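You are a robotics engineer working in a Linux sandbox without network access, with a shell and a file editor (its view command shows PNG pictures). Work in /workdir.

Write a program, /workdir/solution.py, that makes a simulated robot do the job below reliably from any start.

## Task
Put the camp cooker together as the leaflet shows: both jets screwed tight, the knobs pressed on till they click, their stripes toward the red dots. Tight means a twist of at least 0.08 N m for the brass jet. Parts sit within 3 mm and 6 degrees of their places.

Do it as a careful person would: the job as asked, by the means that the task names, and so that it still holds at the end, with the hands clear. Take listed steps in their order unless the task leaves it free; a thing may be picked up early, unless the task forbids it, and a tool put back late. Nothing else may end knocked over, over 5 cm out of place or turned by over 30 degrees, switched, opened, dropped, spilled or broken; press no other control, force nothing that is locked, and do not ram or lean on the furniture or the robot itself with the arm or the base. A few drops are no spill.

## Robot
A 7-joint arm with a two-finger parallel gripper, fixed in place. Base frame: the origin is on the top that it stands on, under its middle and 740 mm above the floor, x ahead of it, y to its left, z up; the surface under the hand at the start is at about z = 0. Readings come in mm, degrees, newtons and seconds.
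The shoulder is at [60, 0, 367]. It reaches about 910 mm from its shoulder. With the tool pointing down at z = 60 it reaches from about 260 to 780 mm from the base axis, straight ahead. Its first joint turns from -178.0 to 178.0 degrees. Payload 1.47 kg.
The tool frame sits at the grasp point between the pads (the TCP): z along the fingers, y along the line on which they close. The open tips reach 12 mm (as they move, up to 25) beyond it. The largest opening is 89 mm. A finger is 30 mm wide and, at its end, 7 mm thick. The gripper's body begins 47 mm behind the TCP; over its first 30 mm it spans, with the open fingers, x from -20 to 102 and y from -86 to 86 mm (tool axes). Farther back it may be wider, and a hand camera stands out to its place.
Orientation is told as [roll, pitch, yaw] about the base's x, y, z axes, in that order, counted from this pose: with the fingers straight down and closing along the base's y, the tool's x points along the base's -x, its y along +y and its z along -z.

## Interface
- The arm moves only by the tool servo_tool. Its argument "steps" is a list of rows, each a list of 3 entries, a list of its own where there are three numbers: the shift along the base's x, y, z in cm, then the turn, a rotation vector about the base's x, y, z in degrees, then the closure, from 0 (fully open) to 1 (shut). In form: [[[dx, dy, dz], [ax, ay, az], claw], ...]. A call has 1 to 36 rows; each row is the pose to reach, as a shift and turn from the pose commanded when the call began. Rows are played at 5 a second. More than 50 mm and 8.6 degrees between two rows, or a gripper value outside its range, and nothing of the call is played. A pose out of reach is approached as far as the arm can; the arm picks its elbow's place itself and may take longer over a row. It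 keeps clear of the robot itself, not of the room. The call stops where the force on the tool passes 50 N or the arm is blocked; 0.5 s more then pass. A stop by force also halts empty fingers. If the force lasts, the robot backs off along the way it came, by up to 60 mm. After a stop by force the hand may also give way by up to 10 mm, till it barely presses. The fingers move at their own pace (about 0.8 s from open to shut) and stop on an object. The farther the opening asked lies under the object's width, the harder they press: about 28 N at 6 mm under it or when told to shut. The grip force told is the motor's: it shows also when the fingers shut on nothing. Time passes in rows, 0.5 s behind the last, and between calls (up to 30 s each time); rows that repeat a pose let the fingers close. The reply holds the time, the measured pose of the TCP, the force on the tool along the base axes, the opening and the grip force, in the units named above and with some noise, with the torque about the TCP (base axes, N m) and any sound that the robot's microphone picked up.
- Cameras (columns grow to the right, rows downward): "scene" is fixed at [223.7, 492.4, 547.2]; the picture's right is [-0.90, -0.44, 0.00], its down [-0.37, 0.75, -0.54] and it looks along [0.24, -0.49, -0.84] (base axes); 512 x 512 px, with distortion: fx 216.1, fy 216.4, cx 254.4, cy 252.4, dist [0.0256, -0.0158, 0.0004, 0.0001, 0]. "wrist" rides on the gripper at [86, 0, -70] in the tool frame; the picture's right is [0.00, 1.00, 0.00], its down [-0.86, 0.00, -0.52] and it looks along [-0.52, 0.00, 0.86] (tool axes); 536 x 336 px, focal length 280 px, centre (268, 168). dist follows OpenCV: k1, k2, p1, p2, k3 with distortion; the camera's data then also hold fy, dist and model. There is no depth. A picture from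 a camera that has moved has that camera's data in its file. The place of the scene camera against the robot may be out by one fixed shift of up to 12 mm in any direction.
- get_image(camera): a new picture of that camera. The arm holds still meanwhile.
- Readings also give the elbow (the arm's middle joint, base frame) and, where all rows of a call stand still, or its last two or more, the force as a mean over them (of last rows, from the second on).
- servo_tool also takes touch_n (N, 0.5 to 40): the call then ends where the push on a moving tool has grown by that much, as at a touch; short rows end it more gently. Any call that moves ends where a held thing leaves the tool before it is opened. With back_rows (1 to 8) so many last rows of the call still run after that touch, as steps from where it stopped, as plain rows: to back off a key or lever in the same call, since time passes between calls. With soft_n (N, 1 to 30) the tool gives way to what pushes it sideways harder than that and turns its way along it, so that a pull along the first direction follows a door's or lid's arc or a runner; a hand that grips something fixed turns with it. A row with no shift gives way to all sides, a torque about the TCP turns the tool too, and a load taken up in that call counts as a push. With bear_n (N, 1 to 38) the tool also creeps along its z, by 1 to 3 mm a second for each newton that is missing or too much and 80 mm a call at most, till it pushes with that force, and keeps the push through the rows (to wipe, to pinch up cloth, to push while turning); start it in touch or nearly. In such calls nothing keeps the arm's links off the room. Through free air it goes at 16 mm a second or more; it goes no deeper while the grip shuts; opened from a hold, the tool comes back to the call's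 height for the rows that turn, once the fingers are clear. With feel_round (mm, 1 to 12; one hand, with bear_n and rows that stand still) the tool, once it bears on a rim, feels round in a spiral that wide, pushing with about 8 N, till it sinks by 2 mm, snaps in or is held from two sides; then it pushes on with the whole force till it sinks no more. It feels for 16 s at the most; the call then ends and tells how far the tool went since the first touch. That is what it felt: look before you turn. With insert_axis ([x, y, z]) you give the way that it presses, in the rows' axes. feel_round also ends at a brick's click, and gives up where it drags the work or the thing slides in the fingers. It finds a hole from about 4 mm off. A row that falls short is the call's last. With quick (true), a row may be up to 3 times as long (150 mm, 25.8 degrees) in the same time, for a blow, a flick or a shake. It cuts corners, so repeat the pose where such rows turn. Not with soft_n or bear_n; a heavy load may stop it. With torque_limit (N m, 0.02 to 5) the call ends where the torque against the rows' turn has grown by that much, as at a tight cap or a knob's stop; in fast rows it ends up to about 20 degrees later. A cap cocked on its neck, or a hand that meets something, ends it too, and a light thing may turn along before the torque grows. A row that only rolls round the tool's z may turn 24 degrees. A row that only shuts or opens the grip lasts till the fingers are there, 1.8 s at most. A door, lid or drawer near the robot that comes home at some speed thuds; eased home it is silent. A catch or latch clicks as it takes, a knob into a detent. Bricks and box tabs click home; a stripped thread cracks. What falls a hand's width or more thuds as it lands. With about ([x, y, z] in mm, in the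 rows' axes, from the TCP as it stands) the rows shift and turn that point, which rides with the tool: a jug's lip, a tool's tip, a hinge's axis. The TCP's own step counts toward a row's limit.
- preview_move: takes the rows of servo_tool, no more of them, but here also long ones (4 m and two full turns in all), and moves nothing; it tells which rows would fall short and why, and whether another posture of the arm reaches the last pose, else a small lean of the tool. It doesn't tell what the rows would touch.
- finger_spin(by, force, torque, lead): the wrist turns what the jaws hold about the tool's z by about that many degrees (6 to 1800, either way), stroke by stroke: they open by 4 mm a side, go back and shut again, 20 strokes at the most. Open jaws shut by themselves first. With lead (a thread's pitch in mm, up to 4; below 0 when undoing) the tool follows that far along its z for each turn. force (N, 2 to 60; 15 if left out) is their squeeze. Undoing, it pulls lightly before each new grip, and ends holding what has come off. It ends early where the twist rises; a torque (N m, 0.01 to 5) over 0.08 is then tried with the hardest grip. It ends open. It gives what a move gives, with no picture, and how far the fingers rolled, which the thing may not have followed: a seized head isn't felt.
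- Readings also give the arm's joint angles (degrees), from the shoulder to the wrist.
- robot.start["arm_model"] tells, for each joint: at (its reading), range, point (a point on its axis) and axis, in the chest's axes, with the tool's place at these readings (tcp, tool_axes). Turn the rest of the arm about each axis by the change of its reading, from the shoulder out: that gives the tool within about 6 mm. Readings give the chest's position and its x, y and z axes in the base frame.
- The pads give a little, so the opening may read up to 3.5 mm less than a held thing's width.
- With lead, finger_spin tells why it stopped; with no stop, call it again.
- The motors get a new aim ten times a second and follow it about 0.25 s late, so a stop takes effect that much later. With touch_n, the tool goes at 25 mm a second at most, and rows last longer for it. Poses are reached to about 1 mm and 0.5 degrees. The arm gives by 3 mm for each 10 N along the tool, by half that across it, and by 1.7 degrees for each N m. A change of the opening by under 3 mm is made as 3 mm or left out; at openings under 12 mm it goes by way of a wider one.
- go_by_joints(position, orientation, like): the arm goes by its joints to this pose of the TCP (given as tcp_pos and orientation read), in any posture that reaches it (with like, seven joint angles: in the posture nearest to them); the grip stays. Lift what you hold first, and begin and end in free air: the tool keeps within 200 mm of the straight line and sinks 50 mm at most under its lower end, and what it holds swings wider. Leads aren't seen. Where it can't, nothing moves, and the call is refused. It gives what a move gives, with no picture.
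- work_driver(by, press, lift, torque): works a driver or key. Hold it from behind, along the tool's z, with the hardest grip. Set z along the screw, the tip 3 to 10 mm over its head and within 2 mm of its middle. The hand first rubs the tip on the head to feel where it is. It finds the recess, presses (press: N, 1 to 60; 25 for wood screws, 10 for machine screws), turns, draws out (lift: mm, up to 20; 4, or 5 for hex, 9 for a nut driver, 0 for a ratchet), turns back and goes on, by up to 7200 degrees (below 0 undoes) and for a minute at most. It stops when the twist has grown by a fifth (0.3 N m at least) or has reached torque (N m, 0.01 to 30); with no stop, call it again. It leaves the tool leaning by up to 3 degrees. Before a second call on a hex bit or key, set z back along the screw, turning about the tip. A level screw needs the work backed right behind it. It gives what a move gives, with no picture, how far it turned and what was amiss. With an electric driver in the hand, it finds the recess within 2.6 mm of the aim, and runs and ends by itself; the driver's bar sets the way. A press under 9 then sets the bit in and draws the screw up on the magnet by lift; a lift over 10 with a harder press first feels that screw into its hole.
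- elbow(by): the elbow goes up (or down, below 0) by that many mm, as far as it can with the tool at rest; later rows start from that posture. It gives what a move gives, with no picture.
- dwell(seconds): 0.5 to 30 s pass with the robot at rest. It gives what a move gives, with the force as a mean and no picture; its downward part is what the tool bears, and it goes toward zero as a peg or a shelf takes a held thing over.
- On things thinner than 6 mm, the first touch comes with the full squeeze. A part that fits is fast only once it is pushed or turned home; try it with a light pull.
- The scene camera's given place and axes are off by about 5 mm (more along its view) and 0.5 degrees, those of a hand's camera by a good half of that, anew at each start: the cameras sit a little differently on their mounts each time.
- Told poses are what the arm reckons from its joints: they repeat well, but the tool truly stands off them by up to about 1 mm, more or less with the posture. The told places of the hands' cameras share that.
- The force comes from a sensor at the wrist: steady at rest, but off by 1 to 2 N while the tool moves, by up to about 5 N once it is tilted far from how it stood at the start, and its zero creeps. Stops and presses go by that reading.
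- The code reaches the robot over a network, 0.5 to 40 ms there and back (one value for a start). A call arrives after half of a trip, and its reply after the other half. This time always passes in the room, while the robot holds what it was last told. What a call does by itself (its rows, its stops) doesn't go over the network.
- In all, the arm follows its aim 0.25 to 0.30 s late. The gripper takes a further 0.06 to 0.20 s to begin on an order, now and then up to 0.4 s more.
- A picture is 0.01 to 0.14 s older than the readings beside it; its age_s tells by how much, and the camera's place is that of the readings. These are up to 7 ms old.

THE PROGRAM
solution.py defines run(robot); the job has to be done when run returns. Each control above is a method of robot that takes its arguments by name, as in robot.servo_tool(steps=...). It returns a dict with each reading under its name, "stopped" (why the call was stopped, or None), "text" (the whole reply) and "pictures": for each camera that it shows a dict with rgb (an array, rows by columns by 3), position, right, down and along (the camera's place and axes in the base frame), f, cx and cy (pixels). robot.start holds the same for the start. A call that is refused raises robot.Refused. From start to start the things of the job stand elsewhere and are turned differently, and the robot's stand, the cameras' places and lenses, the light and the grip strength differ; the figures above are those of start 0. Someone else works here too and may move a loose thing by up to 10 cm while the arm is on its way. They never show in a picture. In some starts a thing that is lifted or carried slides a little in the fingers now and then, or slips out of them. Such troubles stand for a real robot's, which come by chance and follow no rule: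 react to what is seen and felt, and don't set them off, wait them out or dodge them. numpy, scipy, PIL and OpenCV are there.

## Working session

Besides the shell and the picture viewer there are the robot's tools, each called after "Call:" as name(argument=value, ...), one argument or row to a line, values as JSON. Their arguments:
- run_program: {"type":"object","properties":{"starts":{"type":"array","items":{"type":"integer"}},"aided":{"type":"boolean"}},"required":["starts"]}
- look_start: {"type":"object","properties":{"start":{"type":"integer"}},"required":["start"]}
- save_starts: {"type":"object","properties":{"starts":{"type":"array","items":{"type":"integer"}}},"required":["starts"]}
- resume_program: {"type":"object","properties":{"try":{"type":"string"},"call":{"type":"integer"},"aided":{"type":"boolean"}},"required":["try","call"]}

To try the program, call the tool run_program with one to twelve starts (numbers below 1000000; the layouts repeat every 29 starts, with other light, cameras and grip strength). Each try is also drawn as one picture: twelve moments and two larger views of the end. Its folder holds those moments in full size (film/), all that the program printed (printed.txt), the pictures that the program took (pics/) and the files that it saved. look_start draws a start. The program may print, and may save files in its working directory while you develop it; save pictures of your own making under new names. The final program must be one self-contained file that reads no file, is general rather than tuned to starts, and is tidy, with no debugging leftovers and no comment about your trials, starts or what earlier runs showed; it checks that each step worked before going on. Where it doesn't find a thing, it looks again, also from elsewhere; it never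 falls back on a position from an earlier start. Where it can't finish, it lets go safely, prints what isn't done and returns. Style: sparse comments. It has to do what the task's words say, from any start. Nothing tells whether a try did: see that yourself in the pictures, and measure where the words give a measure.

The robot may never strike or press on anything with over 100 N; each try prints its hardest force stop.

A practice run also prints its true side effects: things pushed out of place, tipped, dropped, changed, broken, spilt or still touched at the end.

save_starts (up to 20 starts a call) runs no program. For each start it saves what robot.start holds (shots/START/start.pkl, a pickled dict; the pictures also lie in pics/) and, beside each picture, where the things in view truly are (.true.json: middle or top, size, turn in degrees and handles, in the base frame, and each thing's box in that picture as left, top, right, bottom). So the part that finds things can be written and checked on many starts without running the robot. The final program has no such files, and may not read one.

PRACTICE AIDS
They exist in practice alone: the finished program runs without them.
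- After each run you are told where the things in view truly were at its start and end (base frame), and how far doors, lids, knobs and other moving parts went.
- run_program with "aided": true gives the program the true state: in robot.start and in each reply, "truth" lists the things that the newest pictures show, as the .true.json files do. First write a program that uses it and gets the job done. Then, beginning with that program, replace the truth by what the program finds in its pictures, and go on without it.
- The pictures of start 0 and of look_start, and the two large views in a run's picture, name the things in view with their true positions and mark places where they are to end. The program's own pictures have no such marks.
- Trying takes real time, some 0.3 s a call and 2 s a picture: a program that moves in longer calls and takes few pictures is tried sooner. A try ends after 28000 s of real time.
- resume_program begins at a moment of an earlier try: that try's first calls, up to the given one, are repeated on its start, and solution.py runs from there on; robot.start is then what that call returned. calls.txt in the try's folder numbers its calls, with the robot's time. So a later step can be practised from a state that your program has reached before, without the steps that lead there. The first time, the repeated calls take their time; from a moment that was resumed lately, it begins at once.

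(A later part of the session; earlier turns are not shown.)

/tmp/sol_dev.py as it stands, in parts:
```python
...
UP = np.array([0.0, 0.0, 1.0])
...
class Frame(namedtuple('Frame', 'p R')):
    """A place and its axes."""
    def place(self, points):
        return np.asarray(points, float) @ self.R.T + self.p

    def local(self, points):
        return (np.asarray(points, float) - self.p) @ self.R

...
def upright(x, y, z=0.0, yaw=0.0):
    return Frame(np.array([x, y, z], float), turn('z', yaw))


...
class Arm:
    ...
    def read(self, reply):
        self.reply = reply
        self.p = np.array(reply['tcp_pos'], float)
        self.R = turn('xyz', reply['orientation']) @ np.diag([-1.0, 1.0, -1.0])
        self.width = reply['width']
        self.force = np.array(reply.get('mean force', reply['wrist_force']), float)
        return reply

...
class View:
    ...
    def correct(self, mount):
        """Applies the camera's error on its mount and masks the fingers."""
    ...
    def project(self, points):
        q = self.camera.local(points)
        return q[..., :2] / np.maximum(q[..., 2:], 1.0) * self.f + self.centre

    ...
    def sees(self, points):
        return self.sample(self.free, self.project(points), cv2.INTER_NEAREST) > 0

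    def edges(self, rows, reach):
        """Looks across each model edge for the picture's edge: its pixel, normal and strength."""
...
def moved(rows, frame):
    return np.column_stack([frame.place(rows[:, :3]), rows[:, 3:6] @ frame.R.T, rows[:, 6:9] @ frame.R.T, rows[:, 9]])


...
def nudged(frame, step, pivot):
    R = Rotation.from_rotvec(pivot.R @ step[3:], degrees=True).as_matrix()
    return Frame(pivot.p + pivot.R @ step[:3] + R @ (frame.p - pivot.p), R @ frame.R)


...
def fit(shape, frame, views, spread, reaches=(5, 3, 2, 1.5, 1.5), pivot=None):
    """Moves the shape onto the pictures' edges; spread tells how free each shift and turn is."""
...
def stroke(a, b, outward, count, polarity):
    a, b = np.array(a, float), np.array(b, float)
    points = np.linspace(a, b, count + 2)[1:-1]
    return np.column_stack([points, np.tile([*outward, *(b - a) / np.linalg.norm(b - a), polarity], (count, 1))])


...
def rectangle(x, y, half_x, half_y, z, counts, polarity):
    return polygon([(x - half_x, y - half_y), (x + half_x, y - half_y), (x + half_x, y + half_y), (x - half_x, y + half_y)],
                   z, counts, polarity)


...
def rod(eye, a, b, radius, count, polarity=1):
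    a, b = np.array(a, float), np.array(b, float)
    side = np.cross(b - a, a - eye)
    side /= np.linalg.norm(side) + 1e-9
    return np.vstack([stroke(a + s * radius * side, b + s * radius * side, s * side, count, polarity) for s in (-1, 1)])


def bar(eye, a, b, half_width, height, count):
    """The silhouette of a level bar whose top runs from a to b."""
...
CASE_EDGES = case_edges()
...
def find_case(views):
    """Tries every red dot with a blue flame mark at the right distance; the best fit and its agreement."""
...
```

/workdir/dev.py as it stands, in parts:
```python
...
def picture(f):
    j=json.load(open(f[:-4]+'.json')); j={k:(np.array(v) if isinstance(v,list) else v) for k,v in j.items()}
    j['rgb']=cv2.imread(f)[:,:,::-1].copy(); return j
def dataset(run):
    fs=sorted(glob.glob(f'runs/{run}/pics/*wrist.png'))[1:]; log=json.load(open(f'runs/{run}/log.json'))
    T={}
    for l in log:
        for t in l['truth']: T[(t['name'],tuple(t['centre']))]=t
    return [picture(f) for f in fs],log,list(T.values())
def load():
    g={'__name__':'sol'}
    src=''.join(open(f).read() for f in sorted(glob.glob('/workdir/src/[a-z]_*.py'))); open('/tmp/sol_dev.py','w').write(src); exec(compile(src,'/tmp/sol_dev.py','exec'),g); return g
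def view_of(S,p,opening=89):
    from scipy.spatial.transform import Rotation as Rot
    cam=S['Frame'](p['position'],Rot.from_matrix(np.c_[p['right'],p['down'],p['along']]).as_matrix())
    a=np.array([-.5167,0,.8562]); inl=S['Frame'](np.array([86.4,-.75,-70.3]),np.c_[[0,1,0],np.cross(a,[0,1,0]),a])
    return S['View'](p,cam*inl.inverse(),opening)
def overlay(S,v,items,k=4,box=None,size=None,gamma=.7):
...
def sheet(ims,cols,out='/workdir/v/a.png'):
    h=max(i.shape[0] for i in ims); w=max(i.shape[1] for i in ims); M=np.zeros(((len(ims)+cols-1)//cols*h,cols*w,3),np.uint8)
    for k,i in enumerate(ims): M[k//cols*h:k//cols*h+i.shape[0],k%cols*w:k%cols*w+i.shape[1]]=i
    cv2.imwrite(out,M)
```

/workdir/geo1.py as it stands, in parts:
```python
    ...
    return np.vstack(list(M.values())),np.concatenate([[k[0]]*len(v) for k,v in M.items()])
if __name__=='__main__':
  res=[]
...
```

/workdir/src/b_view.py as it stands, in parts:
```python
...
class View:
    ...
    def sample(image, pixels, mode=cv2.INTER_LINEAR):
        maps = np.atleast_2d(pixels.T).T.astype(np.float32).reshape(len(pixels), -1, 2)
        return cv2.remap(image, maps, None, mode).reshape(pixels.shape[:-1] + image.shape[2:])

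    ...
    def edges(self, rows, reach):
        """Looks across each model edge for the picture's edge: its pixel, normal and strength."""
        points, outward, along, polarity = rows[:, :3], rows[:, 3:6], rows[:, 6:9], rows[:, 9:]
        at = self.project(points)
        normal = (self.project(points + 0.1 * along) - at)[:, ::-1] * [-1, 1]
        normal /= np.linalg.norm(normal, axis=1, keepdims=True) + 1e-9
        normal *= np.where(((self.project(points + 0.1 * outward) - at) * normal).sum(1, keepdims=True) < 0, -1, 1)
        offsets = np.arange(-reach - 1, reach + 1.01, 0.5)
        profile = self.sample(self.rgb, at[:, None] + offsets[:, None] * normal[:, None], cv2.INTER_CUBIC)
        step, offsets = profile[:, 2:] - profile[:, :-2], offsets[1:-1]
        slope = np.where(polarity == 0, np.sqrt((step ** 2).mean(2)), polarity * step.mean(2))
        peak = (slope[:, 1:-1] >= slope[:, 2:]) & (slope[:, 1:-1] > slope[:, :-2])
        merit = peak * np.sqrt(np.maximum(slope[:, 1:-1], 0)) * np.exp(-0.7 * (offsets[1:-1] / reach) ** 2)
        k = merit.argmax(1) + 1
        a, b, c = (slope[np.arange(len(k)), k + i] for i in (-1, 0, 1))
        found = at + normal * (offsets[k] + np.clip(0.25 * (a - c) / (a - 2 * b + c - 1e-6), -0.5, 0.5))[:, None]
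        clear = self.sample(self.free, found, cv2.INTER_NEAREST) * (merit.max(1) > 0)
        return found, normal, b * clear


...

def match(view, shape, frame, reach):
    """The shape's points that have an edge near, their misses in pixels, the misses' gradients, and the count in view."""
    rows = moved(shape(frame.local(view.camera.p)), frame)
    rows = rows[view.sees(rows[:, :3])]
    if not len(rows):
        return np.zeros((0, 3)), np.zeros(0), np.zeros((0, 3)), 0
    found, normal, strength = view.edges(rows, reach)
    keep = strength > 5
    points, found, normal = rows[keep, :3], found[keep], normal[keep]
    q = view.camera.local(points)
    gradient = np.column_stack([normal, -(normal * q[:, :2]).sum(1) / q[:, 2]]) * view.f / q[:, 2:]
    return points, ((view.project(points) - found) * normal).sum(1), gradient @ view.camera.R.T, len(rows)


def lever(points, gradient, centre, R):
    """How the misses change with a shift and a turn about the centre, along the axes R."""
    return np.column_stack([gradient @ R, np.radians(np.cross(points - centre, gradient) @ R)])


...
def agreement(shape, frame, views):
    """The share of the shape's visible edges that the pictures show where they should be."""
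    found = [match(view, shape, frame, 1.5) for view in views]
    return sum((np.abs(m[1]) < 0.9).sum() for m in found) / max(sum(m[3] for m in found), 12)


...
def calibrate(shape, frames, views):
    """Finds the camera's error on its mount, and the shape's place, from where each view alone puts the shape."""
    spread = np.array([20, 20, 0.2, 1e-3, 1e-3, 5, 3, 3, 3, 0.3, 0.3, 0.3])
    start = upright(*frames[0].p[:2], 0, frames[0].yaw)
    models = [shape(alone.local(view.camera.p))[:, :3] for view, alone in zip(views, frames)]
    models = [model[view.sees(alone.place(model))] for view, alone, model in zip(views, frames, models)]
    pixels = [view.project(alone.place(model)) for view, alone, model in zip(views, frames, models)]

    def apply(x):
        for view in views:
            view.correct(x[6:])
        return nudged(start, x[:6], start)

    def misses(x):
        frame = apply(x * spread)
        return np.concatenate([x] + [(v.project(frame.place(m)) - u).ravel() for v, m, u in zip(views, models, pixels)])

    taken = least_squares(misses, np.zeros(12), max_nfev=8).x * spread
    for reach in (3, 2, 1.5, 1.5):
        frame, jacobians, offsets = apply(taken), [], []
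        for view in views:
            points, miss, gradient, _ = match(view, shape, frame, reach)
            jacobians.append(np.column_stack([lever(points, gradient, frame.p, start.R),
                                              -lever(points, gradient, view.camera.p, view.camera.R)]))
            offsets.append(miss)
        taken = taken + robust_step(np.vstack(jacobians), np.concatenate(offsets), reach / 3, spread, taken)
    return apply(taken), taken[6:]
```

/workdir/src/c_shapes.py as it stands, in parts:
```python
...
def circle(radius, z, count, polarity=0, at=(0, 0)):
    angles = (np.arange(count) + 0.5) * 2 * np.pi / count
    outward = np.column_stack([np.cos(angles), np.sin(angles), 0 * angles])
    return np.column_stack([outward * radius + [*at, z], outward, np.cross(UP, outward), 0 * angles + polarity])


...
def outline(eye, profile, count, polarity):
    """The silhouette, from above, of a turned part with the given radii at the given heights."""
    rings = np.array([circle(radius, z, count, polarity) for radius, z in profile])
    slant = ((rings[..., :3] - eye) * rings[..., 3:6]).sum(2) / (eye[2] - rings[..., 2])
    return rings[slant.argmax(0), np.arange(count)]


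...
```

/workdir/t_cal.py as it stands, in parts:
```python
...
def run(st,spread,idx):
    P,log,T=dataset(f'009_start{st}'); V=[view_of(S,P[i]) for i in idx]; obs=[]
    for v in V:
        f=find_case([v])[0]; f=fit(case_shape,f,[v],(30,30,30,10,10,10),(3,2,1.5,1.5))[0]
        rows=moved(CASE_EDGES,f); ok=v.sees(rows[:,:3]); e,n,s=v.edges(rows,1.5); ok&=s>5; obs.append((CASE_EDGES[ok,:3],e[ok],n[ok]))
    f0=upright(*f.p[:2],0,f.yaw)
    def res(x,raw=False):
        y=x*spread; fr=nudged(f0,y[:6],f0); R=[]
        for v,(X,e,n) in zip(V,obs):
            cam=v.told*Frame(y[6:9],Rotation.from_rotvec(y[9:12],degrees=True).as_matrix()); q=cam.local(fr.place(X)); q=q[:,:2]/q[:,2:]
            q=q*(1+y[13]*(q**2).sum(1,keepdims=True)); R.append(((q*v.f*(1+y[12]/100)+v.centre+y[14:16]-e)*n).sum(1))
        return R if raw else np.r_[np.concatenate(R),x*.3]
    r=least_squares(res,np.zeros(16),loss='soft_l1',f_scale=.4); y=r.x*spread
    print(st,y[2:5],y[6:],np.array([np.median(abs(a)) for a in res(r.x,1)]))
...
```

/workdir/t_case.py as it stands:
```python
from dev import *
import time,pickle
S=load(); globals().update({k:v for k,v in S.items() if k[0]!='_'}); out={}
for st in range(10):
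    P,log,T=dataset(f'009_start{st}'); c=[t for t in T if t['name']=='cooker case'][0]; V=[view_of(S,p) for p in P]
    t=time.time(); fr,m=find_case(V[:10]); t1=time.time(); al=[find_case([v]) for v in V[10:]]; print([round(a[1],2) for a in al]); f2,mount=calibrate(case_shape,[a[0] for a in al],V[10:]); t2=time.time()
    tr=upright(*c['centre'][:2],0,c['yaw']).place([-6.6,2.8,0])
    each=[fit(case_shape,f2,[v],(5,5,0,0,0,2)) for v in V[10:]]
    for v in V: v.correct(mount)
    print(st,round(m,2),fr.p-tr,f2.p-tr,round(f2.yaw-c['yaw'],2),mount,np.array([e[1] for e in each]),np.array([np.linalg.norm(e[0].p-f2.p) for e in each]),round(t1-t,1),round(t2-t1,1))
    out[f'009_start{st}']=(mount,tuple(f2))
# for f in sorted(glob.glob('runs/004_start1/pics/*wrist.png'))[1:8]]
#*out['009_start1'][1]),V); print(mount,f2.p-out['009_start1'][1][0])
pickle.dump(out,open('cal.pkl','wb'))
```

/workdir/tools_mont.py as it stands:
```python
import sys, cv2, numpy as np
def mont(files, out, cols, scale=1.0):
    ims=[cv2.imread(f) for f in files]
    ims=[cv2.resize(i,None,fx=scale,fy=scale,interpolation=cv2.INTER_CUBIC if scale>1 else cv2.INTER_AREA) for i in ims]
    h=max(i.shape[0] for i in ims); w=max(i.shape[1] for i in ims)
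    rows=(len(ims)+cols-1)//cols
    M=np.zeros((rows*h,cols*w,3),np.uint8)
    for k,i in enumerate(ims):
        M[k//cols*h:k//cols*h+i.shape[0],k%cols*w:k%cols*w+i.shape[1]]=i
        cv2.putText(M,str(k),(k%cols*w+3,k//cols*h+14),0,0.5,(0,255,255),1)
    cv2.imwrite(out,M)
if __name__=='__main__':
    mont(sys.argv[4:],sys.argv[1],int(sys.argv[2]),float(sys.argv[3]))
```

```bash
cd /workdir && sed -i 's/f=find_case(\[v\])\[0\]; /f=find_case([v])[0]\n        if f is None: f=fit(case_shape,find_case(V)[0],[v],(10,10,4,.3,.3,3),(8,6,4,3))[0]\n        /' t_cal.py && python3 t_cal.py; python3 tools_mont.py v/a.png 3 1 $(ls runs/009_start3/pics/*wrist.png | sed -n '8,10p;12p;13p;15p')  $(ls runs/009_start5/pics/*wrist.png | sed -n '12p;13p;15p')
```

```text
0 [ 0.07 -0.   -0.  ] [ 3.52  0.78 -2.41  0.13 -0.52  0.14  0.    0.    0.    0.  ] [0.3  0.14 0.15 0.13 0.12]
1 [0.23 0.   0.  ] [-0.94  1.37  2.01 -0.21 -0.05  0.22  0.    0.    0.    0.  ] [0.24 0.2  0.2  0.16 0.18]
3 [0.35 0.   0.  ] [ 1.15  0.48 -1.82  0.16  0.36  0.26  0.    0.    0.    0.  ] [0.67 0.4  0.37 0.45 0.39]
5 [-0.24  0.    0.  ] [-0.29 -1.19  3.37  0.04 -0.15  0.44  0.    0.    0.    0.  ] [0.37 1.26 0.46 0.4  0.69]
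6 [ 0.4 -0.  -0. ] [-1.38 -0.54 -1.17 -0.1   0.38 -0.04  0.    0.    0.    0.  ] [0.52 0.25 0.23 0.37 0.3 ]
7 [-0.85 -0.    0.  ] [ 1.68 -3.49 -4.97 -0.26  0.32 -0.28  0.    0.    0.    0.  ] [0.41 0.36 0.3  0.38 0.29]

0 [ 0.06 -0.02 -0.03] [ 3.49  0.72 -2.41  0.12 -0.51  0.15  0.    0.    0.    0.  ] [0.31 0.13 0.16 0.13 0.11]
1 [ 0.2  -0.08 -0.08] [-1.04  1.19  2.   -0.24 -0.04  0.26  0.    0.    0.    0.  ] [0.25 0.18 0.19 0.16 0.2 ]
3 [ 0.28 -0.11 -0.1 ] [ 1.07  0.11 -1.85  0.09  0.36  0.32  0.    0.    0.    0.  ] [0.64 0.37 0.39 0.45 0.41]
5 [ 0.06  0.3  -0.47] [-1.27 -0.93  3.17  0.06  0.02  0.71  0.    0.    0.    0.  ] [0.34 1.23 0.44 0.31 0.58]
6 [ 0.49 -0.11  0.15] [-1.03 -0.45 -1.31 -0.09  0.32 -0.13  0.    0.    0.    0.  ] [0.53 0.26 0.22 0.38 0.3 ]
7 [-0.87  0.06 -0.03] [ 1.71 -3.45 -4.95 -0.25  0.31 -0.3   0.    0.    0.    0.  ] [0.41 0.38 0.3  0.4  0.29]

0 [ 0.09 -0.01 -0.01] [ 3.52  0.83 -2.13  0.06 -0.47  0.13 -0.03 -0.    0.22  0.38] [0.29 0.14 0.16 0.13 0.12]
1 [ 0.36 -0.08 -0.08] [-1.18  1.4   2.21 -0.33 -0.05  0.25 -0.18  0.   -0.26  0.61] [0.24 0.17 0.19 0.15 0.18]
3 [ 0.22 -0.11 -0.07] [ 0.74  0.22 -2.7  -0.17  0.21  0.32  0.29 -0.   -1.24  1.48] [0.62 0.35 0.38 0.48 0.36]
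5 [ 0.09  0.31 -0.49] [-1.36 -1.03  2.34  0.06 -0.05  0.75  0.17  0.   -0.46 -0.08] [0.34 1.24 0.43 0.28 0.56]
6 [ 0.57 -0.1   0.16] [-0.85 -0.2  -0.96 -0.12  0.38 -0.18 -0.14 -0.    0.47  0.43] [0.51 0.26 0.22 0.37 0.29]
7 [-0.91  0.04 -0.02] [ 1.74 -3.61 -4.77 -0.2   0.35 -0.29 -0.   -0.    0.23 -0.42] [0.41 0.39 0.29 0.39 0.28]
```

View /workdir/v/a.png

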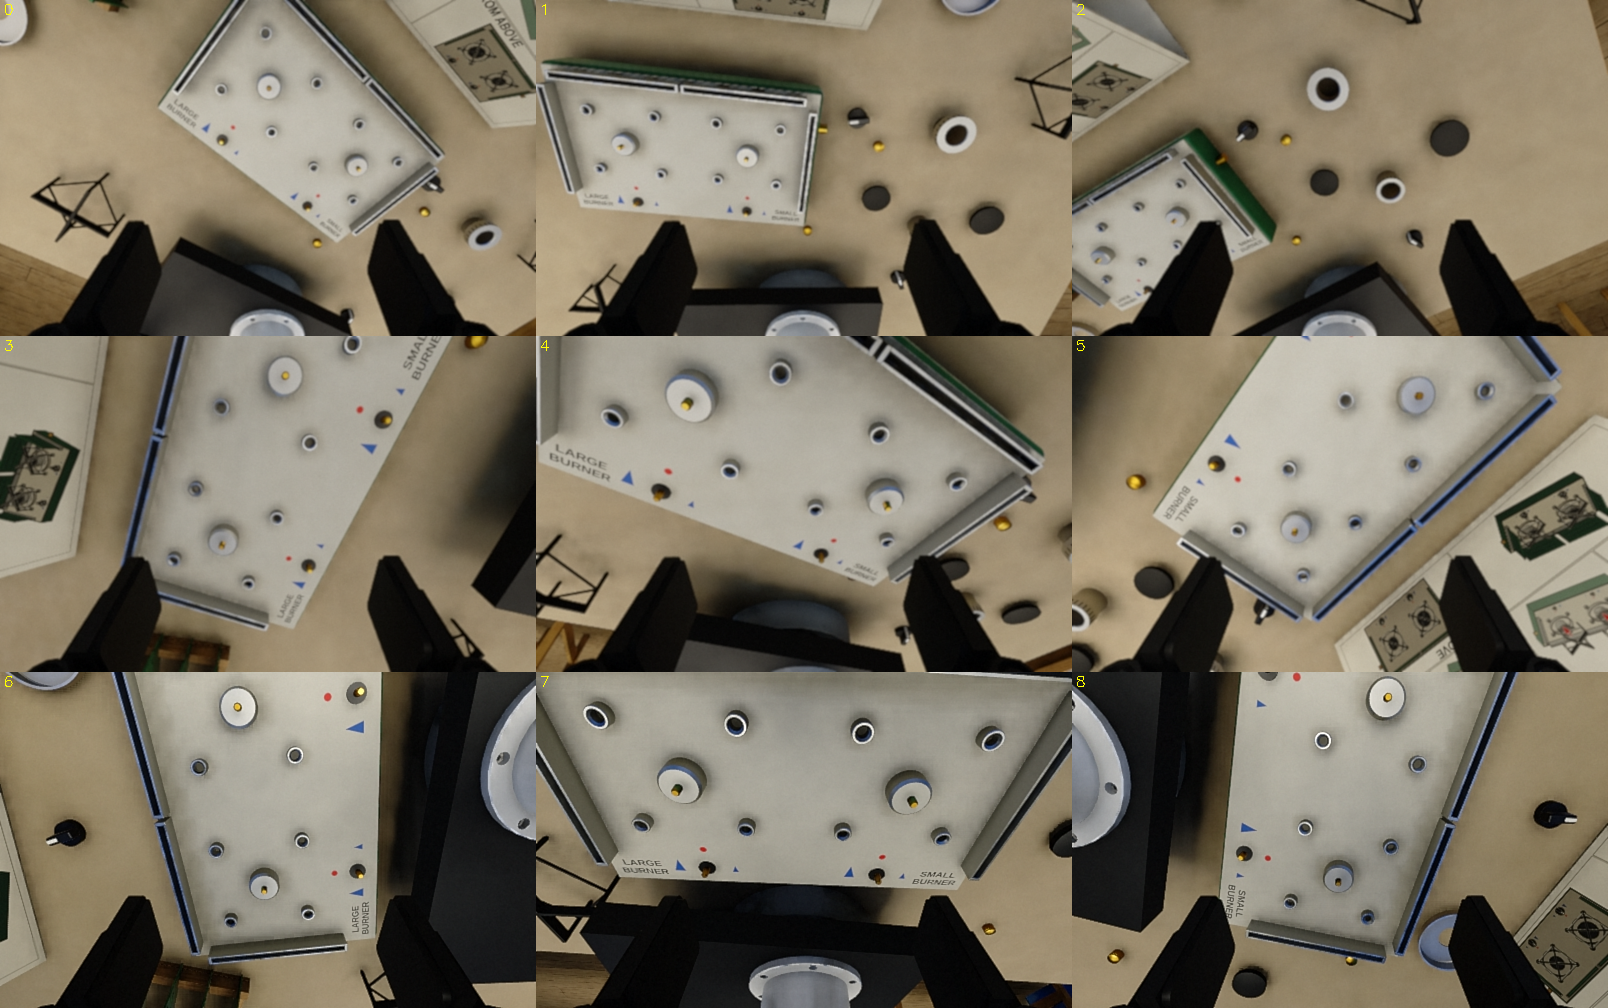

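```bash
cd /workdir && cat > t_fing.py <<'E'
from dev import *
import pickle
S=load(); globals().update({k:v for k,v in S.items() if k[0]!='_'}); cal=pickle.load(open('cal.pkl','rb'))
ims=[]
for st in (1,4,7):
    P,log,T=dataset(f'009_start{st}'); v=view_of(S,P[4]); v.correct(cal[f'009_start{st}'][0]); v.free[:]=1
    v.rgb=np.mean([view_of(S,p).rgb for p in P],0)
    def sh(eye):
        R=[]
        for s in (-1,1):
            R+=[stroke((-15,s*44.5,12),(15,s*44.5,12),UP,10,1),stroke((-15,s*44.5,12),(-15,s*44.5,-25),UP,10,1),stroke((15,s*44.5,12),(15,s*44.5,-25),UP,10,1),stroke((15,s*44.5,12),(15,s*51.5,12),UP,3,1),stroke((15,s*51.5,12),(15,s*51.5,-6),UP,6,1)]
        return np.vstack(R)
    ims+=[overlay(S,v,[(sh,v.tool)],4,(50,200,185,336),gamma=.45),overlay(S,v,[(sh,v.tool)],4,(360,200,495,336),gamma=.45)]
sheet(ims[::2]+ims[1::2],3)
E
python3 t_fing.py
```

```text
(no output)
```

View /workdir/v/a.png

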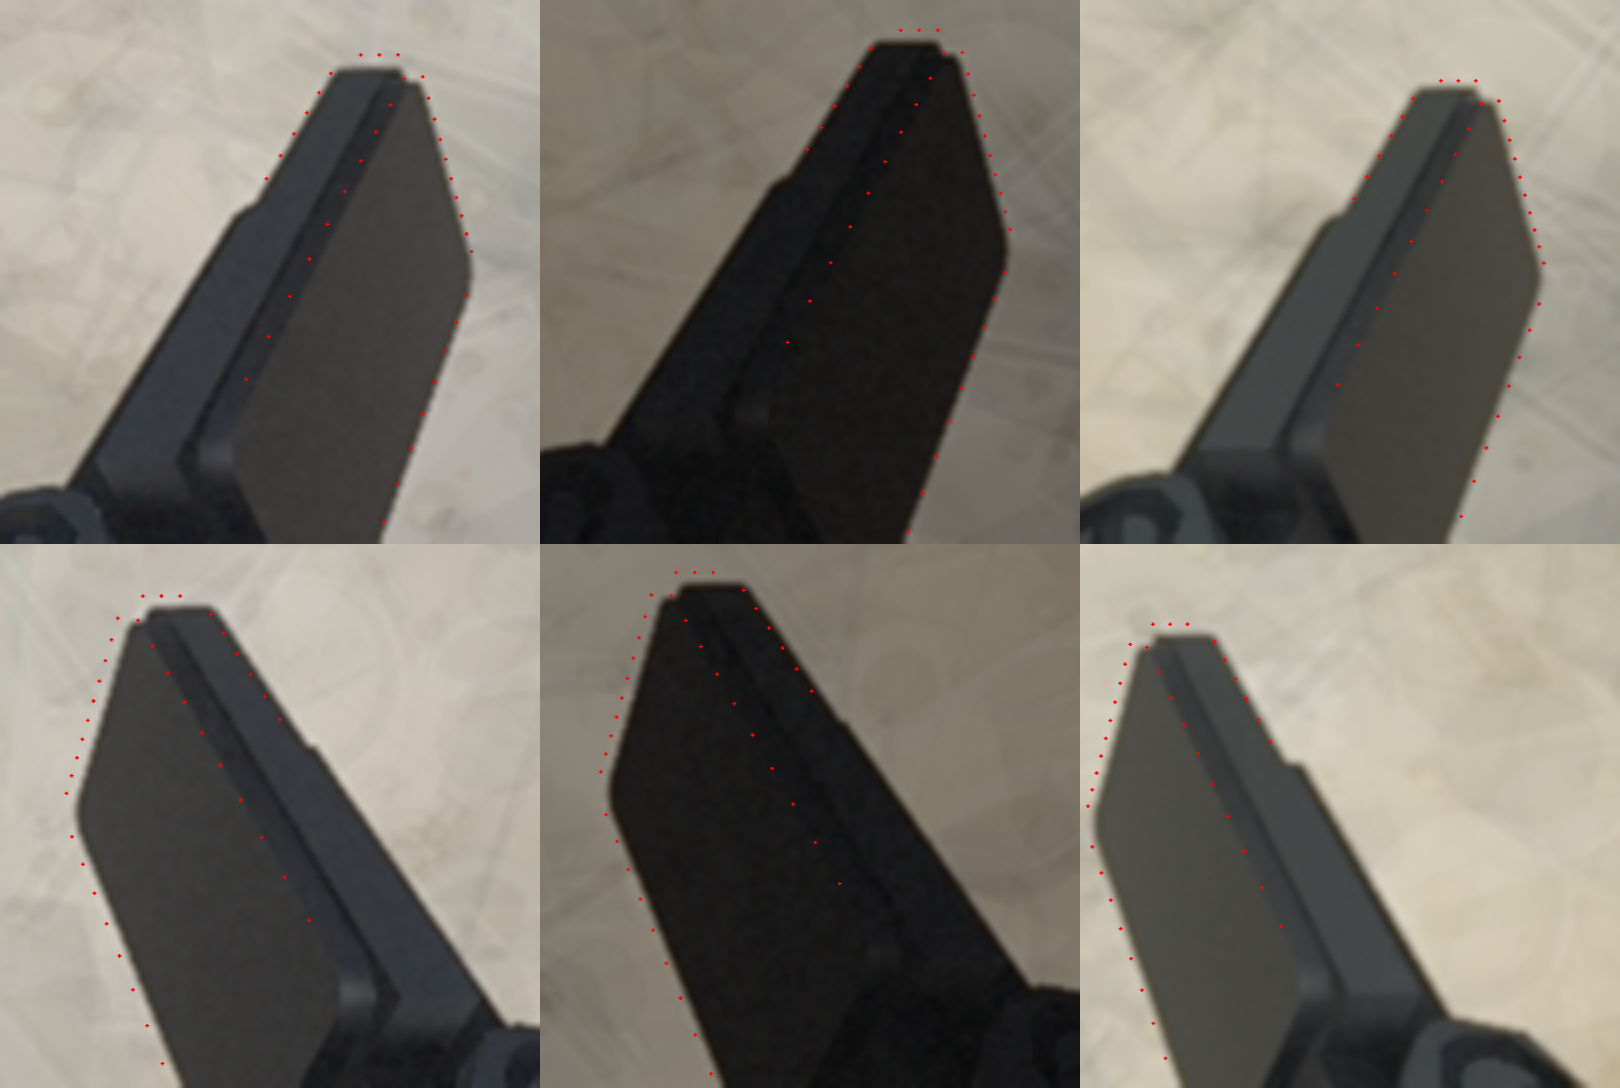

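```bash
cd /workdir && cat > t_fing.py <<'E'
from dev import *
import pickle
S=load(); globals().update({k:v for k,v in S.items() if k[0]!='_'}); cal=pickle.load(open('cal.pkl','rb'))
def fing(g):
    z1,xf,z2,yo,yo2,yi,dy=g; R=[]
    for s in (-1,1):
        R+=[stroke((-11,s*yi+dy,z1),(12,s*yi+dy,z1),UP,8,1),stroke((xf,s*yi+dy,7),(xf,s*yi+dy,-24),(-1,0,0),8,1),stroke((15,s*47.5+dy,z2),(15,s*51+dy,z2),UP,5,1),stroke((15,s*yo+dy,9),(15,s*yo+dy,-3),(0,s,0),5,1),stroke((15,s*yo2+dy,-10),(15,s*yo2+dy,-28),(0,s,0),6,1)]
    return np.vstack(R)
g0=np.array([10.8,-14.5,10.8,51.5,52.5,44.5,0]); D=[]
for st in range(10):
    P,log,T=dataset(f'009_start{st}'); V=[view_of(S,p) for p in P[10:]]; obs=[]
    for v in V:
        f=find_case([v])[0]; f=fit(case_shape,f,[v],(30,30,30,10,10,10),(3,2,1.5,1.5))[0]
        rows=moved(CASE_EDGES,f); ok=v.sees(rows[:,:3]); e,n,s=v.edges(rows,1.5); ok&=s>5; obs.append((CASE_EDGES[ok,:3],e[ok],n[ok]))
    m=view_of(S,P[4]); m.correct(cal[f'009_start{st}'][0]); m.free[:]=1; m.rgb=np.mean([view_of(S,p).rgb for p in P],0)
    e,n,s=m.edges(moved(fing(g0),m.tool),5)
    D.append((V,obs,upright(*f.p[:2],0,f.yaw),m,e,n))
sp=np.array([20,20,.2,0,0,5,3,3,3,.3,.3,.3])
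def res(d,x,g,wf):
    V,obs,f0,m,e,n=d; y=x*sp; fr=nudged(f0,y[:6],f0); R=[]; M=Frame(y[6:9],Rotation.from_rotvec(y[9:12],degrees=True).as_matrix())
    for v,(X,ee,nn) in zip(V,obs):
        v.camera=v.told*M; R.append(((v.project(fr.place(X))-ee)*nn).sum(1))
    m.camera=m.told*M; F=((m.project(m.tool.place(fing(g)[:,:3]))-e)*n).sum(1)
    return R,F*wf
g=g0.copy()
for wf in (0.001,0.001,3,3):
    X=[least_squares(lambda x:(lambda R,F:np.r_[np.concatenate(R),F,x*.5])(*res(d,x,g,wf)),np.zeros(12),loss='soft_l1',f_scale=1).x for d in D]
    g=least_squares(lambda g:np.r_[np.concatenate([res(d,x,g,1)[1] for d,x in zip(D,X)]),(g-g0)*.05],g,loss='soft_l1',f_scale=.5).x
    print(wf,g)
    if wf>1 or 1:
      for st,(d,x) in enumerate(zip(D,X)):
        R,F=res(d,x,g,1); c=np.cumsum([8,8,5,5,6]*2)[:-1]
        print(st,(x*sp)[2].round(2),(x*sp)[6:],np.array([np.median(abs(a)) for a in R]),np.array([np.median(a) for a in np.split(F,c)]).round(1))
E
python3 t_fing.py | sed -n '12,22p;34,44p'
```

```text
0.001 [ 10.45 -13.79  10.65  51.94  52.98  44.29   0.14]
0 0.08 [ 2.88  0.68 -2.42  0.11 -0.38  0.1 ] [0.13 0.14 0.14 0.11] [-0.5 -0.8  0.1  0.3  0.8 -0.2 -0.4 -0.3  0.4 -0.2]
1 0.13 [-0.98  1.12  2.1  -0.26 -0.04  0.2 ] [0.18 0.2  0.14 0.19] [-0.4 -1.1  0.5  0.7  0.7  0.5  0.2 -0.  -0.5  0.5]
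2 0.31 [ 0.73 -1.07 -0.72 -0.18  0.05 -0.07] [0.14 0.17 0.19 0.13] [ 0.  -0.6  0.4  0.1 -0.2  0.2  0.1 -0.3 -0.4 -0.6]
3 0.0 [ 1.85 -0.28 -1.57  0.03  0.23  0.16] [0.37 0.43 0.5  0.38] [ 1.8  0.5  1.5 -0.2 -0.1  0.5 -0.2  1.1  1.3  0.8]
4 0.37 [-0.87  3.81  1.24 -0.05  0.09  0.07] [0.14 0.18 0.11 0.14] [ 0.1 -0.7  0.7  0.   0.5  0.6 -0.3  0.4 -0.3  1.2]
5 -0.1 [ 1.73 -1.39  3.55 -0.06 -0.55  0.46] [0.92 0.61 0.34 0.91] [-0.5  0.2 -1.2 -0.5 -0.5  0.2 -0.3  0.  -0.1 -0.1]
6 0.41 [-2.2  -0.65 -1.21 -0.12  0.56 -0.1 ] [0.28 0.24 0.38 0.29] [ 0.8  0.8 -0.1 -0.9 -2.2 -1.  -0.6 -0.9  0.8  1.3]
7 -0.66 [ 1.66 -3.16 -5.12 -0.21  0.31 -0.2 ] [0.39 0.3  0.38 0.29] [-0.9  0.  -1.7 -0.1 -1.  -0.8  0.1 -1.4  0.2 -0.9]
8 0.33 [ 1.43 -0.64  4.46  0.21 -0.4   0.19] [0.25 0.23 0.38 0.24] [ 0.1 -0.5  0.7  0.4  1.1  1.2  0.4  0.8 -0.3  0. ]
9 -0.26 [ 2.09 -1.07 -1.11 -0.3  -0.01 -0.06] [0.16 0.18 0.16 0.18] [-0.3  0.2 -1.2 -0.7 -0.8 -0.6 -0.5 -0.7  0.3 -0.3]
3 [  9.1  -12.22  10.68  51.93  52.99  43.57   0.14]
0 0.31 [ 2.78  0.59 -2.69  0.08 -0.36  0.14] [0.14 0.16 0.11 0.11] [-0.1 -0.3  0.1 -0.3  0.1  0.  -0.3 -0.1  0.3 -0.3]
1 0.16 [-1.14  0.91  2.05 -0.3  -0.02  0.25] [0.19 0.22 0.15 0.2 ] [-0.1 -0.4  0.1  0.  -0.2  0.1 -0.1 -0.2 -0.3  0.7]
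2 0.21 [ 0.71 -1.   -0.61 -0.16  0.05  0.  ] [0.14 0.2  0.21 0.11] [-0.  -0.3  0.3  0.  -0.3 -0.1 -0.2 -0.1 -0.  -0.1]
3 -0.6 [ 2.4  -0.84 -0.94 -0.03  0.11  0.28] [0.37 0.45 0.47 0.37] [ 0.2  0.3 -0.1  0.1  0.3  0.2  0.4 -0.1  0.7  0.1]
4 0.26 [-0.9   3.46  1.33 -0.12  0.09  0.08] [0.13 0.2  0.11 0.15] [-0.  -0.4  0.1 -0.4 -0.   0.2 -0.2 -0.2 -0.6  0.9]
5 0.06 [ 1.5  -1.14  3.45 -0.02 -0.49  0.31] [0.9  0.79 0.35 0.82] [-0.3 -0.  -0.3 -0.2 -0.   0.2 -0.2  0.3  0.   0.1]
6 0.49 [-1.37 -0.4  -1.26 -0.08  0.39 -0.04] [0.29 0.23 0.38 0.29] [ 0.  -0.1  0.4  0.3 -0.5 -0.   0.3 -0.4  0.   0.3]
7 -0.15 [ 1.57 -2.38 -5.59 -0.09  0.33 -0.23] [0.39 0.32 0.39 0.31] [-0.1 -0.1 -0.   0.2 -0.4 -0.1  0.   0.2  0.6 -0.3]
8 0.05 [ 1.08 -0.98  4.72  0.16 -0.33  0.15] [0.23 0.24 0.38 0.26] [-0.1  0.  -0.1 -0.2  0.3  0.1  0.1  0.  -0.1  0.4]
9 -0.01 [ 2.17 -0.63 -1.34 -0.23 -0.02 -0.11] [0.17 0.18 0.18 0.18] [-0.1 -0.2 -0.1 -0.2 -0.   0.  -0.2  0.2  0.3 -0.3]
```

```bash
cd /workdir && python3 - <<'E'
p='/workdir/src/b_view.py'; s=open(p).read()
s=s.replace('''        clear = self.sample(self.free, found, cv2.INTER_NEAREST) * (merit.max(1) > 0)
        return found, normal, b * clear''','''        return found, normal, b * (merit.max(1) > 0)''')
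s=s.replace('''def match(view, shape, frame, reach):''','''def match(view, shape, frame, reach, masked=True):''')
s=s.replace('''    rows = rows[view.sees(rows[:, :3])]
''','''    rows = rows[view.sees(rows[:, :3]) | (not masked)]
''')
s=s.replace('''    keep = strength > 5
''','''    keep = (strength > 5) & ((view.sample(view.free, found, cv2.INTER_NEAREST) > 0) | (not masked))
''')
s=s.replace('''            offsets.append(miss)
''','''            offsets.append(miss)
            points, miss, gradient, _ = match(view, open_fingers, view.tool, reach, masked=False)
            jacobians.append(np.column_stack([np.zeros((len(miss), 6)), -lever(points, gradient, view.camera.p, view.camera.R)]))
            offsets.append(miss)
''')
open(p,'w').write(s)
open('/workdir/src/c_shapes.py','a').write('''

def open_fingers(eye):
    return np.vstack([rows for s in (-1, 1) for rows in (
        stroke((-11, s * 44.3, 10.45), (12, s * 44.3, 10.45), UP, 10, 1),
        stroke((-13.8, s * 44.3, 7), (-13.8, s * 44.3, -24), (-1, 0, 0), 10, 1),
        stroke((15, s * 47.5, 10.65), (15, s * 51, 10.65), UP, 6, 1),
        stroke((15, s * 51.9, 9), (15, s * 51.9, -3), (0, s, 0), 6, 1),
        stroke((15, s * 53, -10), (15, s * 53, -28), (0, s, 0), 6, 1))])
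''')
E
python3 t_case.py | grep -v float64
cat > geo2.py <<'E'
from dev import *
import pickle
S=load(); globals().update({k:v for k,v in S.items() if k[0]!='_'}); cal=pickle.load(open('cal.pkl','rb'))
def instances(name,starts=range(10)):
    out=[]
    for st in starts:
        P,log,T=dataset(f'009_start{st}')
        if st==1: P=P+[picture(f) for f in sorted(glob.glob('runs/004_start1/pics/*wrist.png'))[8:]]*3
        V=[view_of(S,p) for p in P]
        for v in V: v.correct(cal[f'009_start{st}'][0])
        for t in T:
            if t['name']==name:
                c=np.array(t['centre']); out.append((upright(c[0],c[1],0,t['yaw']),[v for v in V if v.sees(c[None])[0] and np.linalg.norm(v.camera.p-c)<520]))
    return [o for o in out if o[1]]
def solve(make,G,inst,spread=(3,3,0,0,0,0),prior=3,show=6,reaches=(3,2,2,1.5,1.5,1,1)):
    keys=list(G); g0=np.array([G[k] for k in keys],float); g=g0.copy(); sh=lambda g:(lambda eye:make(eye,**dict(zip(keys,g))))
    frames=[f for f,_ in inst]
    for reach in reaches:
        H=np.eye(len(g))*(.3/prior)**2; b=H@(g-g0); allm=[]
        for i,(f,V) in enumerate(inst):
            fr=frames[i]=fit(sh(g),frames[i],V,spread,(reach,reach))[0]; J=[];M=[]
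            for v in V:
                eye=fr.local(v.camera.p); rows=moved(sh(g)(eye),fr); e,n,s=v.edges(rows,reach); ok=v.sees(rows[:,:3])&(s>5)
                r=lambda g,fr:((v.project(fr.place(sh(g)(eye)[:,:3]))-e)*n).sum(1)[ok]; m=r(g,fr)
                J.append(np.array([(r(g+.01*d,fr)-m)/.01 for d in np.eye(len(g))]+[(r(g,nudged(fr,.01*d,fr))-m)/.01 for d in np.eye(6)]).T); M.append(m)
            J=np.clip(np.vstack(J),-20,20); M=np.concatenate(M); w=1/(1+(M/(reach/3))**2)**2; A=(J.T*w)@J; c=(J.T*w)@M; n=len(g); allm.append(M)
            P=np.linalg.inv(A[n:,n:]+np.diag(.1/np.maximum(spread,1e-4)**2)); H+=A[:n,:n]-A[:n,n:]@P@A[n:,:n]; b+=c[:n]-A[:n,n:]@P@c[n:]
        g=g-np.linalg.solve(H,b)
    print({k:round(float(x),2) for k,x in zip(keys,g)},'med',np.median(abs(np.concatenate(allm))).round(2),'agree',np.percentile([agreement(sh(g),f,V) for f,(_,V) in zip(frames,inst)],[0,50]),'dev',np.abs([f.p-i[0].p for f,i in zip(frames,inst)]).max(0))
    cand=sorted([(np.linalg.norm(v.camera.p-f.p),id(v),v,f) for f,(_,V) in zip(frames,inst) for v in V],key=lambda t:t[0]); ims=[];last=-1
    for d,_,v,f in cand:
        if d-last>.01 and len(ims)<show: ims.append(overlay(S,v,[(sh(g),f)],size=1600//show)); last=d
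    return ims
if __name__=='__main__':
    ims=[]
    ims+=solve(lambda eye,r,z0,z1,r2,z2:outline(eye,[(r,z0),(r,z1),(r2,z2)],28,0),dict(r=8,z0=0.3,z1=10,r2=5,z2=12.5),instances('brass jet',[0,1,2,4,8,9]))
    ims+=solve(lambda eye,r,z,ri,rh,zh:np.vstack([circle(r,z,48),circle(ri,z,48),circle(rh,zh,24)]),dict(r=44.5,z=14,ri=42,rh=15.5,zh=2),instances('drip dish',[0,1,2,4,8,9]))
    for n,r in (('large',27),('small',22)):
        ims+=solve(lambda eye,r,z,ri:np.vstack([circle(r,z,40),circle(ri,z,28)]),dict(r=r,z=34,ri=16),instances(n+' burner ring'))
    for n,r in (('large',29),('small',24)):
        ims+=solve(lambda eye,r,z0,z1:outline(eye,[(r,z0),(r,z1)],40,1),dict(r=r,z0=9,z1=15),instances(n+' burner cap'))
    sheet(ims,6)
E
python3 geo2.py
```

```text
0 0.86 [ 0.27 -0.82 -1.33] [0.45 0.39 0.23] -0.41 [ 2.58  0.6  -2.65  0.08 -0.32  0.15] [0.97 0.97 0.99 0.93] [0.09 0.08 0.02 0.09] 0.1 0.2
1 0.97 [ 2.42 -1.04  0.88] [-0.83  0.18  0.03] 0.19 [-1.43  1.01  2.1  -0.27  0.04  0.24] [0.97 0.97 1.   0.99] [0.21 0.13 0.1  0.25] 0.2 0.3
2 0.9 [ 0.44  0.99 -0.97] [0.71 0.14 0.17] 0.49 [ 0.53 -0.97 -0.62 -0.15  0.08  0.01] [0.99 0.97 0.99 0.99] [0.05 0.1  0.11 0.04] 0.1 0.3
3 0.65 [-4.72  1.91 -1.95] [-1.58 -0.24 -0.19] 0.38 [ 2.15 -0.85 -0.93 -0.05  0.15  0.27] [0.78 0.87 0.8  0.74] [0.12 0.23 0.04 0.17] 0.1 0.2
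4 0.99 [ 3.25  2.58 -0.27] [-0.18  0.03  0.16] 0.08 [-1.14  3.55  1.37 -0.09  0.13  0.09] [0.98 0.96 0.99 0.98] [0.02 0.08 0.06 0.04] 0.1 0.3
5 0.84 [ 0.98 -2.56  2.5 ] [ 2.46 -0.51 -0.11] 0.09 [ 1.76 -0.91  3.32  0.18 -0.66  0.42] [0.79 0.93 1.   0.92] [2.99 0.5  0.22 0.22] 0.1 0.3
6 0.65 [-0.63  2.39 -2.24] [0.97 1.37 0.35] 0.16 [-1.62 -0.42 -1.2  -0.07  0.43 -0.02] [0.96 0.98 0.99 0.97] [0.17 0.07 0.34 0.16] 0.1 0.2
7 0.9 [-4.65  0.29 -4.23] [ 0.39 -0.43 -0.02] -0.46 [ 1.41 -2.47 -5.73 -0.12  0.36 -0.21] [0.99 0.96 0.96 0.97] [0.13 0.16 0.19 0.18] 0.2 0.2
8 0.65 [-0.63 -1.69  5.53] [-0.9   0.26  0.03] 0.44 [ 0.69 -0.92  4.75  0.18 -0.24  0.11] [0.98 0.96 0.98 0.96] [0.16 0.11 0.27 0.03] 0.2 0.4
9 0.84 [ 0.05  2.7  -2.75] [ 1.07  0.92 -0.01] -0.28 [ 2.04 -0.61 -1.36 -0.23  0.   -0.09] [0.96 0.99 0.99 0.93] [0.08 0.07 0.06 0.15] 0.2 0.2
{'r': 7.79, 'z0': 0.28, 'z1': 10.7, 'r2': 6.42, 'z2': 11.86} med 0.2 agree [0.76 0.93] dev [1.1  1.58 0.  ]
{'r': 45.26, 'z': 13.68, 'ri': 42.62, 'rh': 15.7, 'zh': 1.9} med 0.24 agree [0.84 0.93] dev [1.02 1.93 0.  ]
{'r': 27.19, 'z': 33.42, 'ri': 15.87} med 0.23 agree [0.67 0.94] dev [2.35 1.9  0.  ]
{'r': 22.1, 'z': 33.87, 'ri': 16.45} med 0.28 agree [0.76 0.93] dev [1.9  1.27 0.  ]
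{'r': 28.79, 'z0': 6.31, 'z1': 12.57} med 0.15 agree [0.61 0.99] dev [2.6  1.53 0.  ]
{'r': 23.85, 'z0': 6.84, 'z1': 13.27} med 0.2 agree [0.66 0.97] dev [2.69 2.96 0.  ]
```

View /workdir/v/a.png

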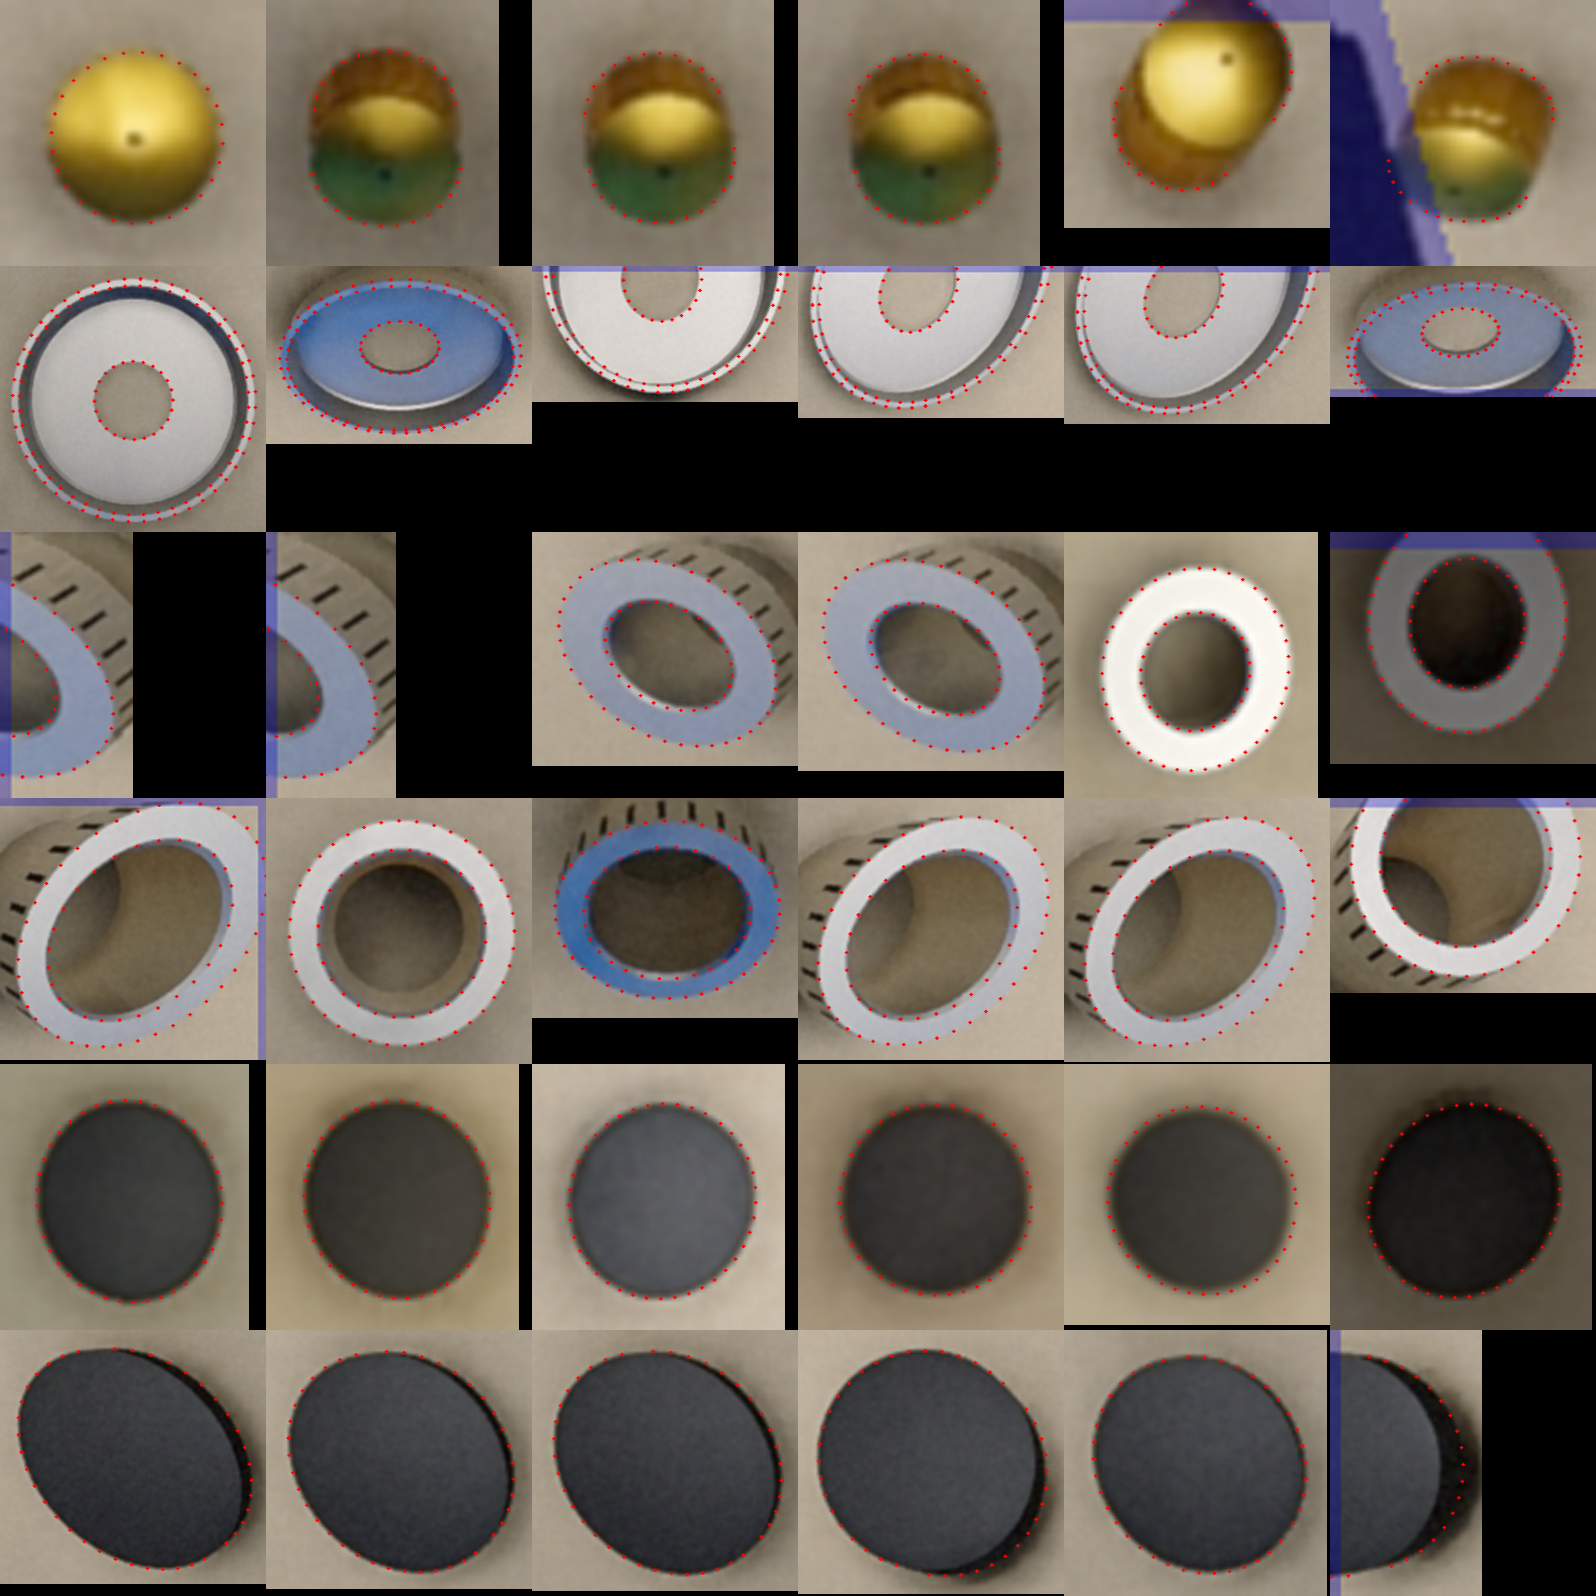

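```bash
cd /workdir && cat > geo3.py <<'E'
from geo2 import *
def knob(eye,r,zb,hl,hw,zt,s0,s1,sw):
    base=outline(eye,[(r,0.3),(r,zb)],28,1)
    fin=rectangle(0,0,hl,hw,zt,[8,3],1)
    return np.vstack([base,fin,rectangle((s0+s1)/2,0,(s1-s0)/2,sw,zt,[5,2],-1)])
def support(eye,a,zt,hw,h,rl,zb,rb,ab):
    R=[bar(eye,(s*a*k0,t*a*k0,zt),(s*a,t*a,zt),hw,h,6) for s in(-1,1) for t in(-1,1) for k0 in (.1,)]
    R+=[rod(eye,(s*a,t*a,0),(s*a,t*a,zt-8),rl,6) for s in(-1,1) for t in(-1,1)]
    C=[(1,1),(-1,1),(-1,-1),(1,-1)]
    R+=[rod(eye,(c[0]*ab,c[1]*ab,zb),(d[0]*ab,d[1]*ab,zb),rb,6) for c,d in zip(C,C[1:]+C[:1])]
    return np.vstack(R)
if __name__=='__main__':
    ims=[]
    I=instances('gas knob',[0,1,2,4,5,7,8,9])
    I2=[]
    for f,V in I:
        sh=lambda eye:knob(eye,15,11,14,4,25,2,13,2)
        c=[fit(sh,f*upright(0,0,0,a),V,(3,3,0,0,0,5),(3,2,1.5)) for a in (0,90,180,270)]; k=int(np.argmax([x[1] for x in c])); print(k,end=' '); I2.append((c[k][0],V))
    ims+=solve(knob,dict(r=15,zb=11,hl=14,hw=4,zt=25,s0=2,s1=13,sw=2),I2,(3,3,0,0,0,5))
    ims+=solve(support,dict(a=41,zt=62,hw=2.5,h=10,rl=3.5,zb=25,rb=2,ab=41),instances('pan support',[0,1,2,4,5,7,8,9]),(3,3,0,0,0,3),prior=10,reaches=(5,4,3,3,2,2,1.5,1.5,1))
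    sheet(ims,6)
E
python3 geo3.py
```

```text
1 1 1 1 1 1 1 1 1 1 1 1 1 1 1 {'r': 14.61, 'zb': 10.42, 'hl': 14.25, 'hw': 3.7, 'zt': 25.0, 's0': 1.48, 's1': 13.6, 'sw': 2.07} med 0.25 agree [0.41 0.66] dev [0.44 0.35 0.  ]
{'a': 40.94, 'zt': 61.01, 'hw': 2.29, 'h': 10.09, 'rl': 2.69, 'zb': 27.85, 'rb': 1.78, 'ab': 40.97} med 0.18 agree [0.55 0.86] dev [1.96 1.22 0.  ]
```

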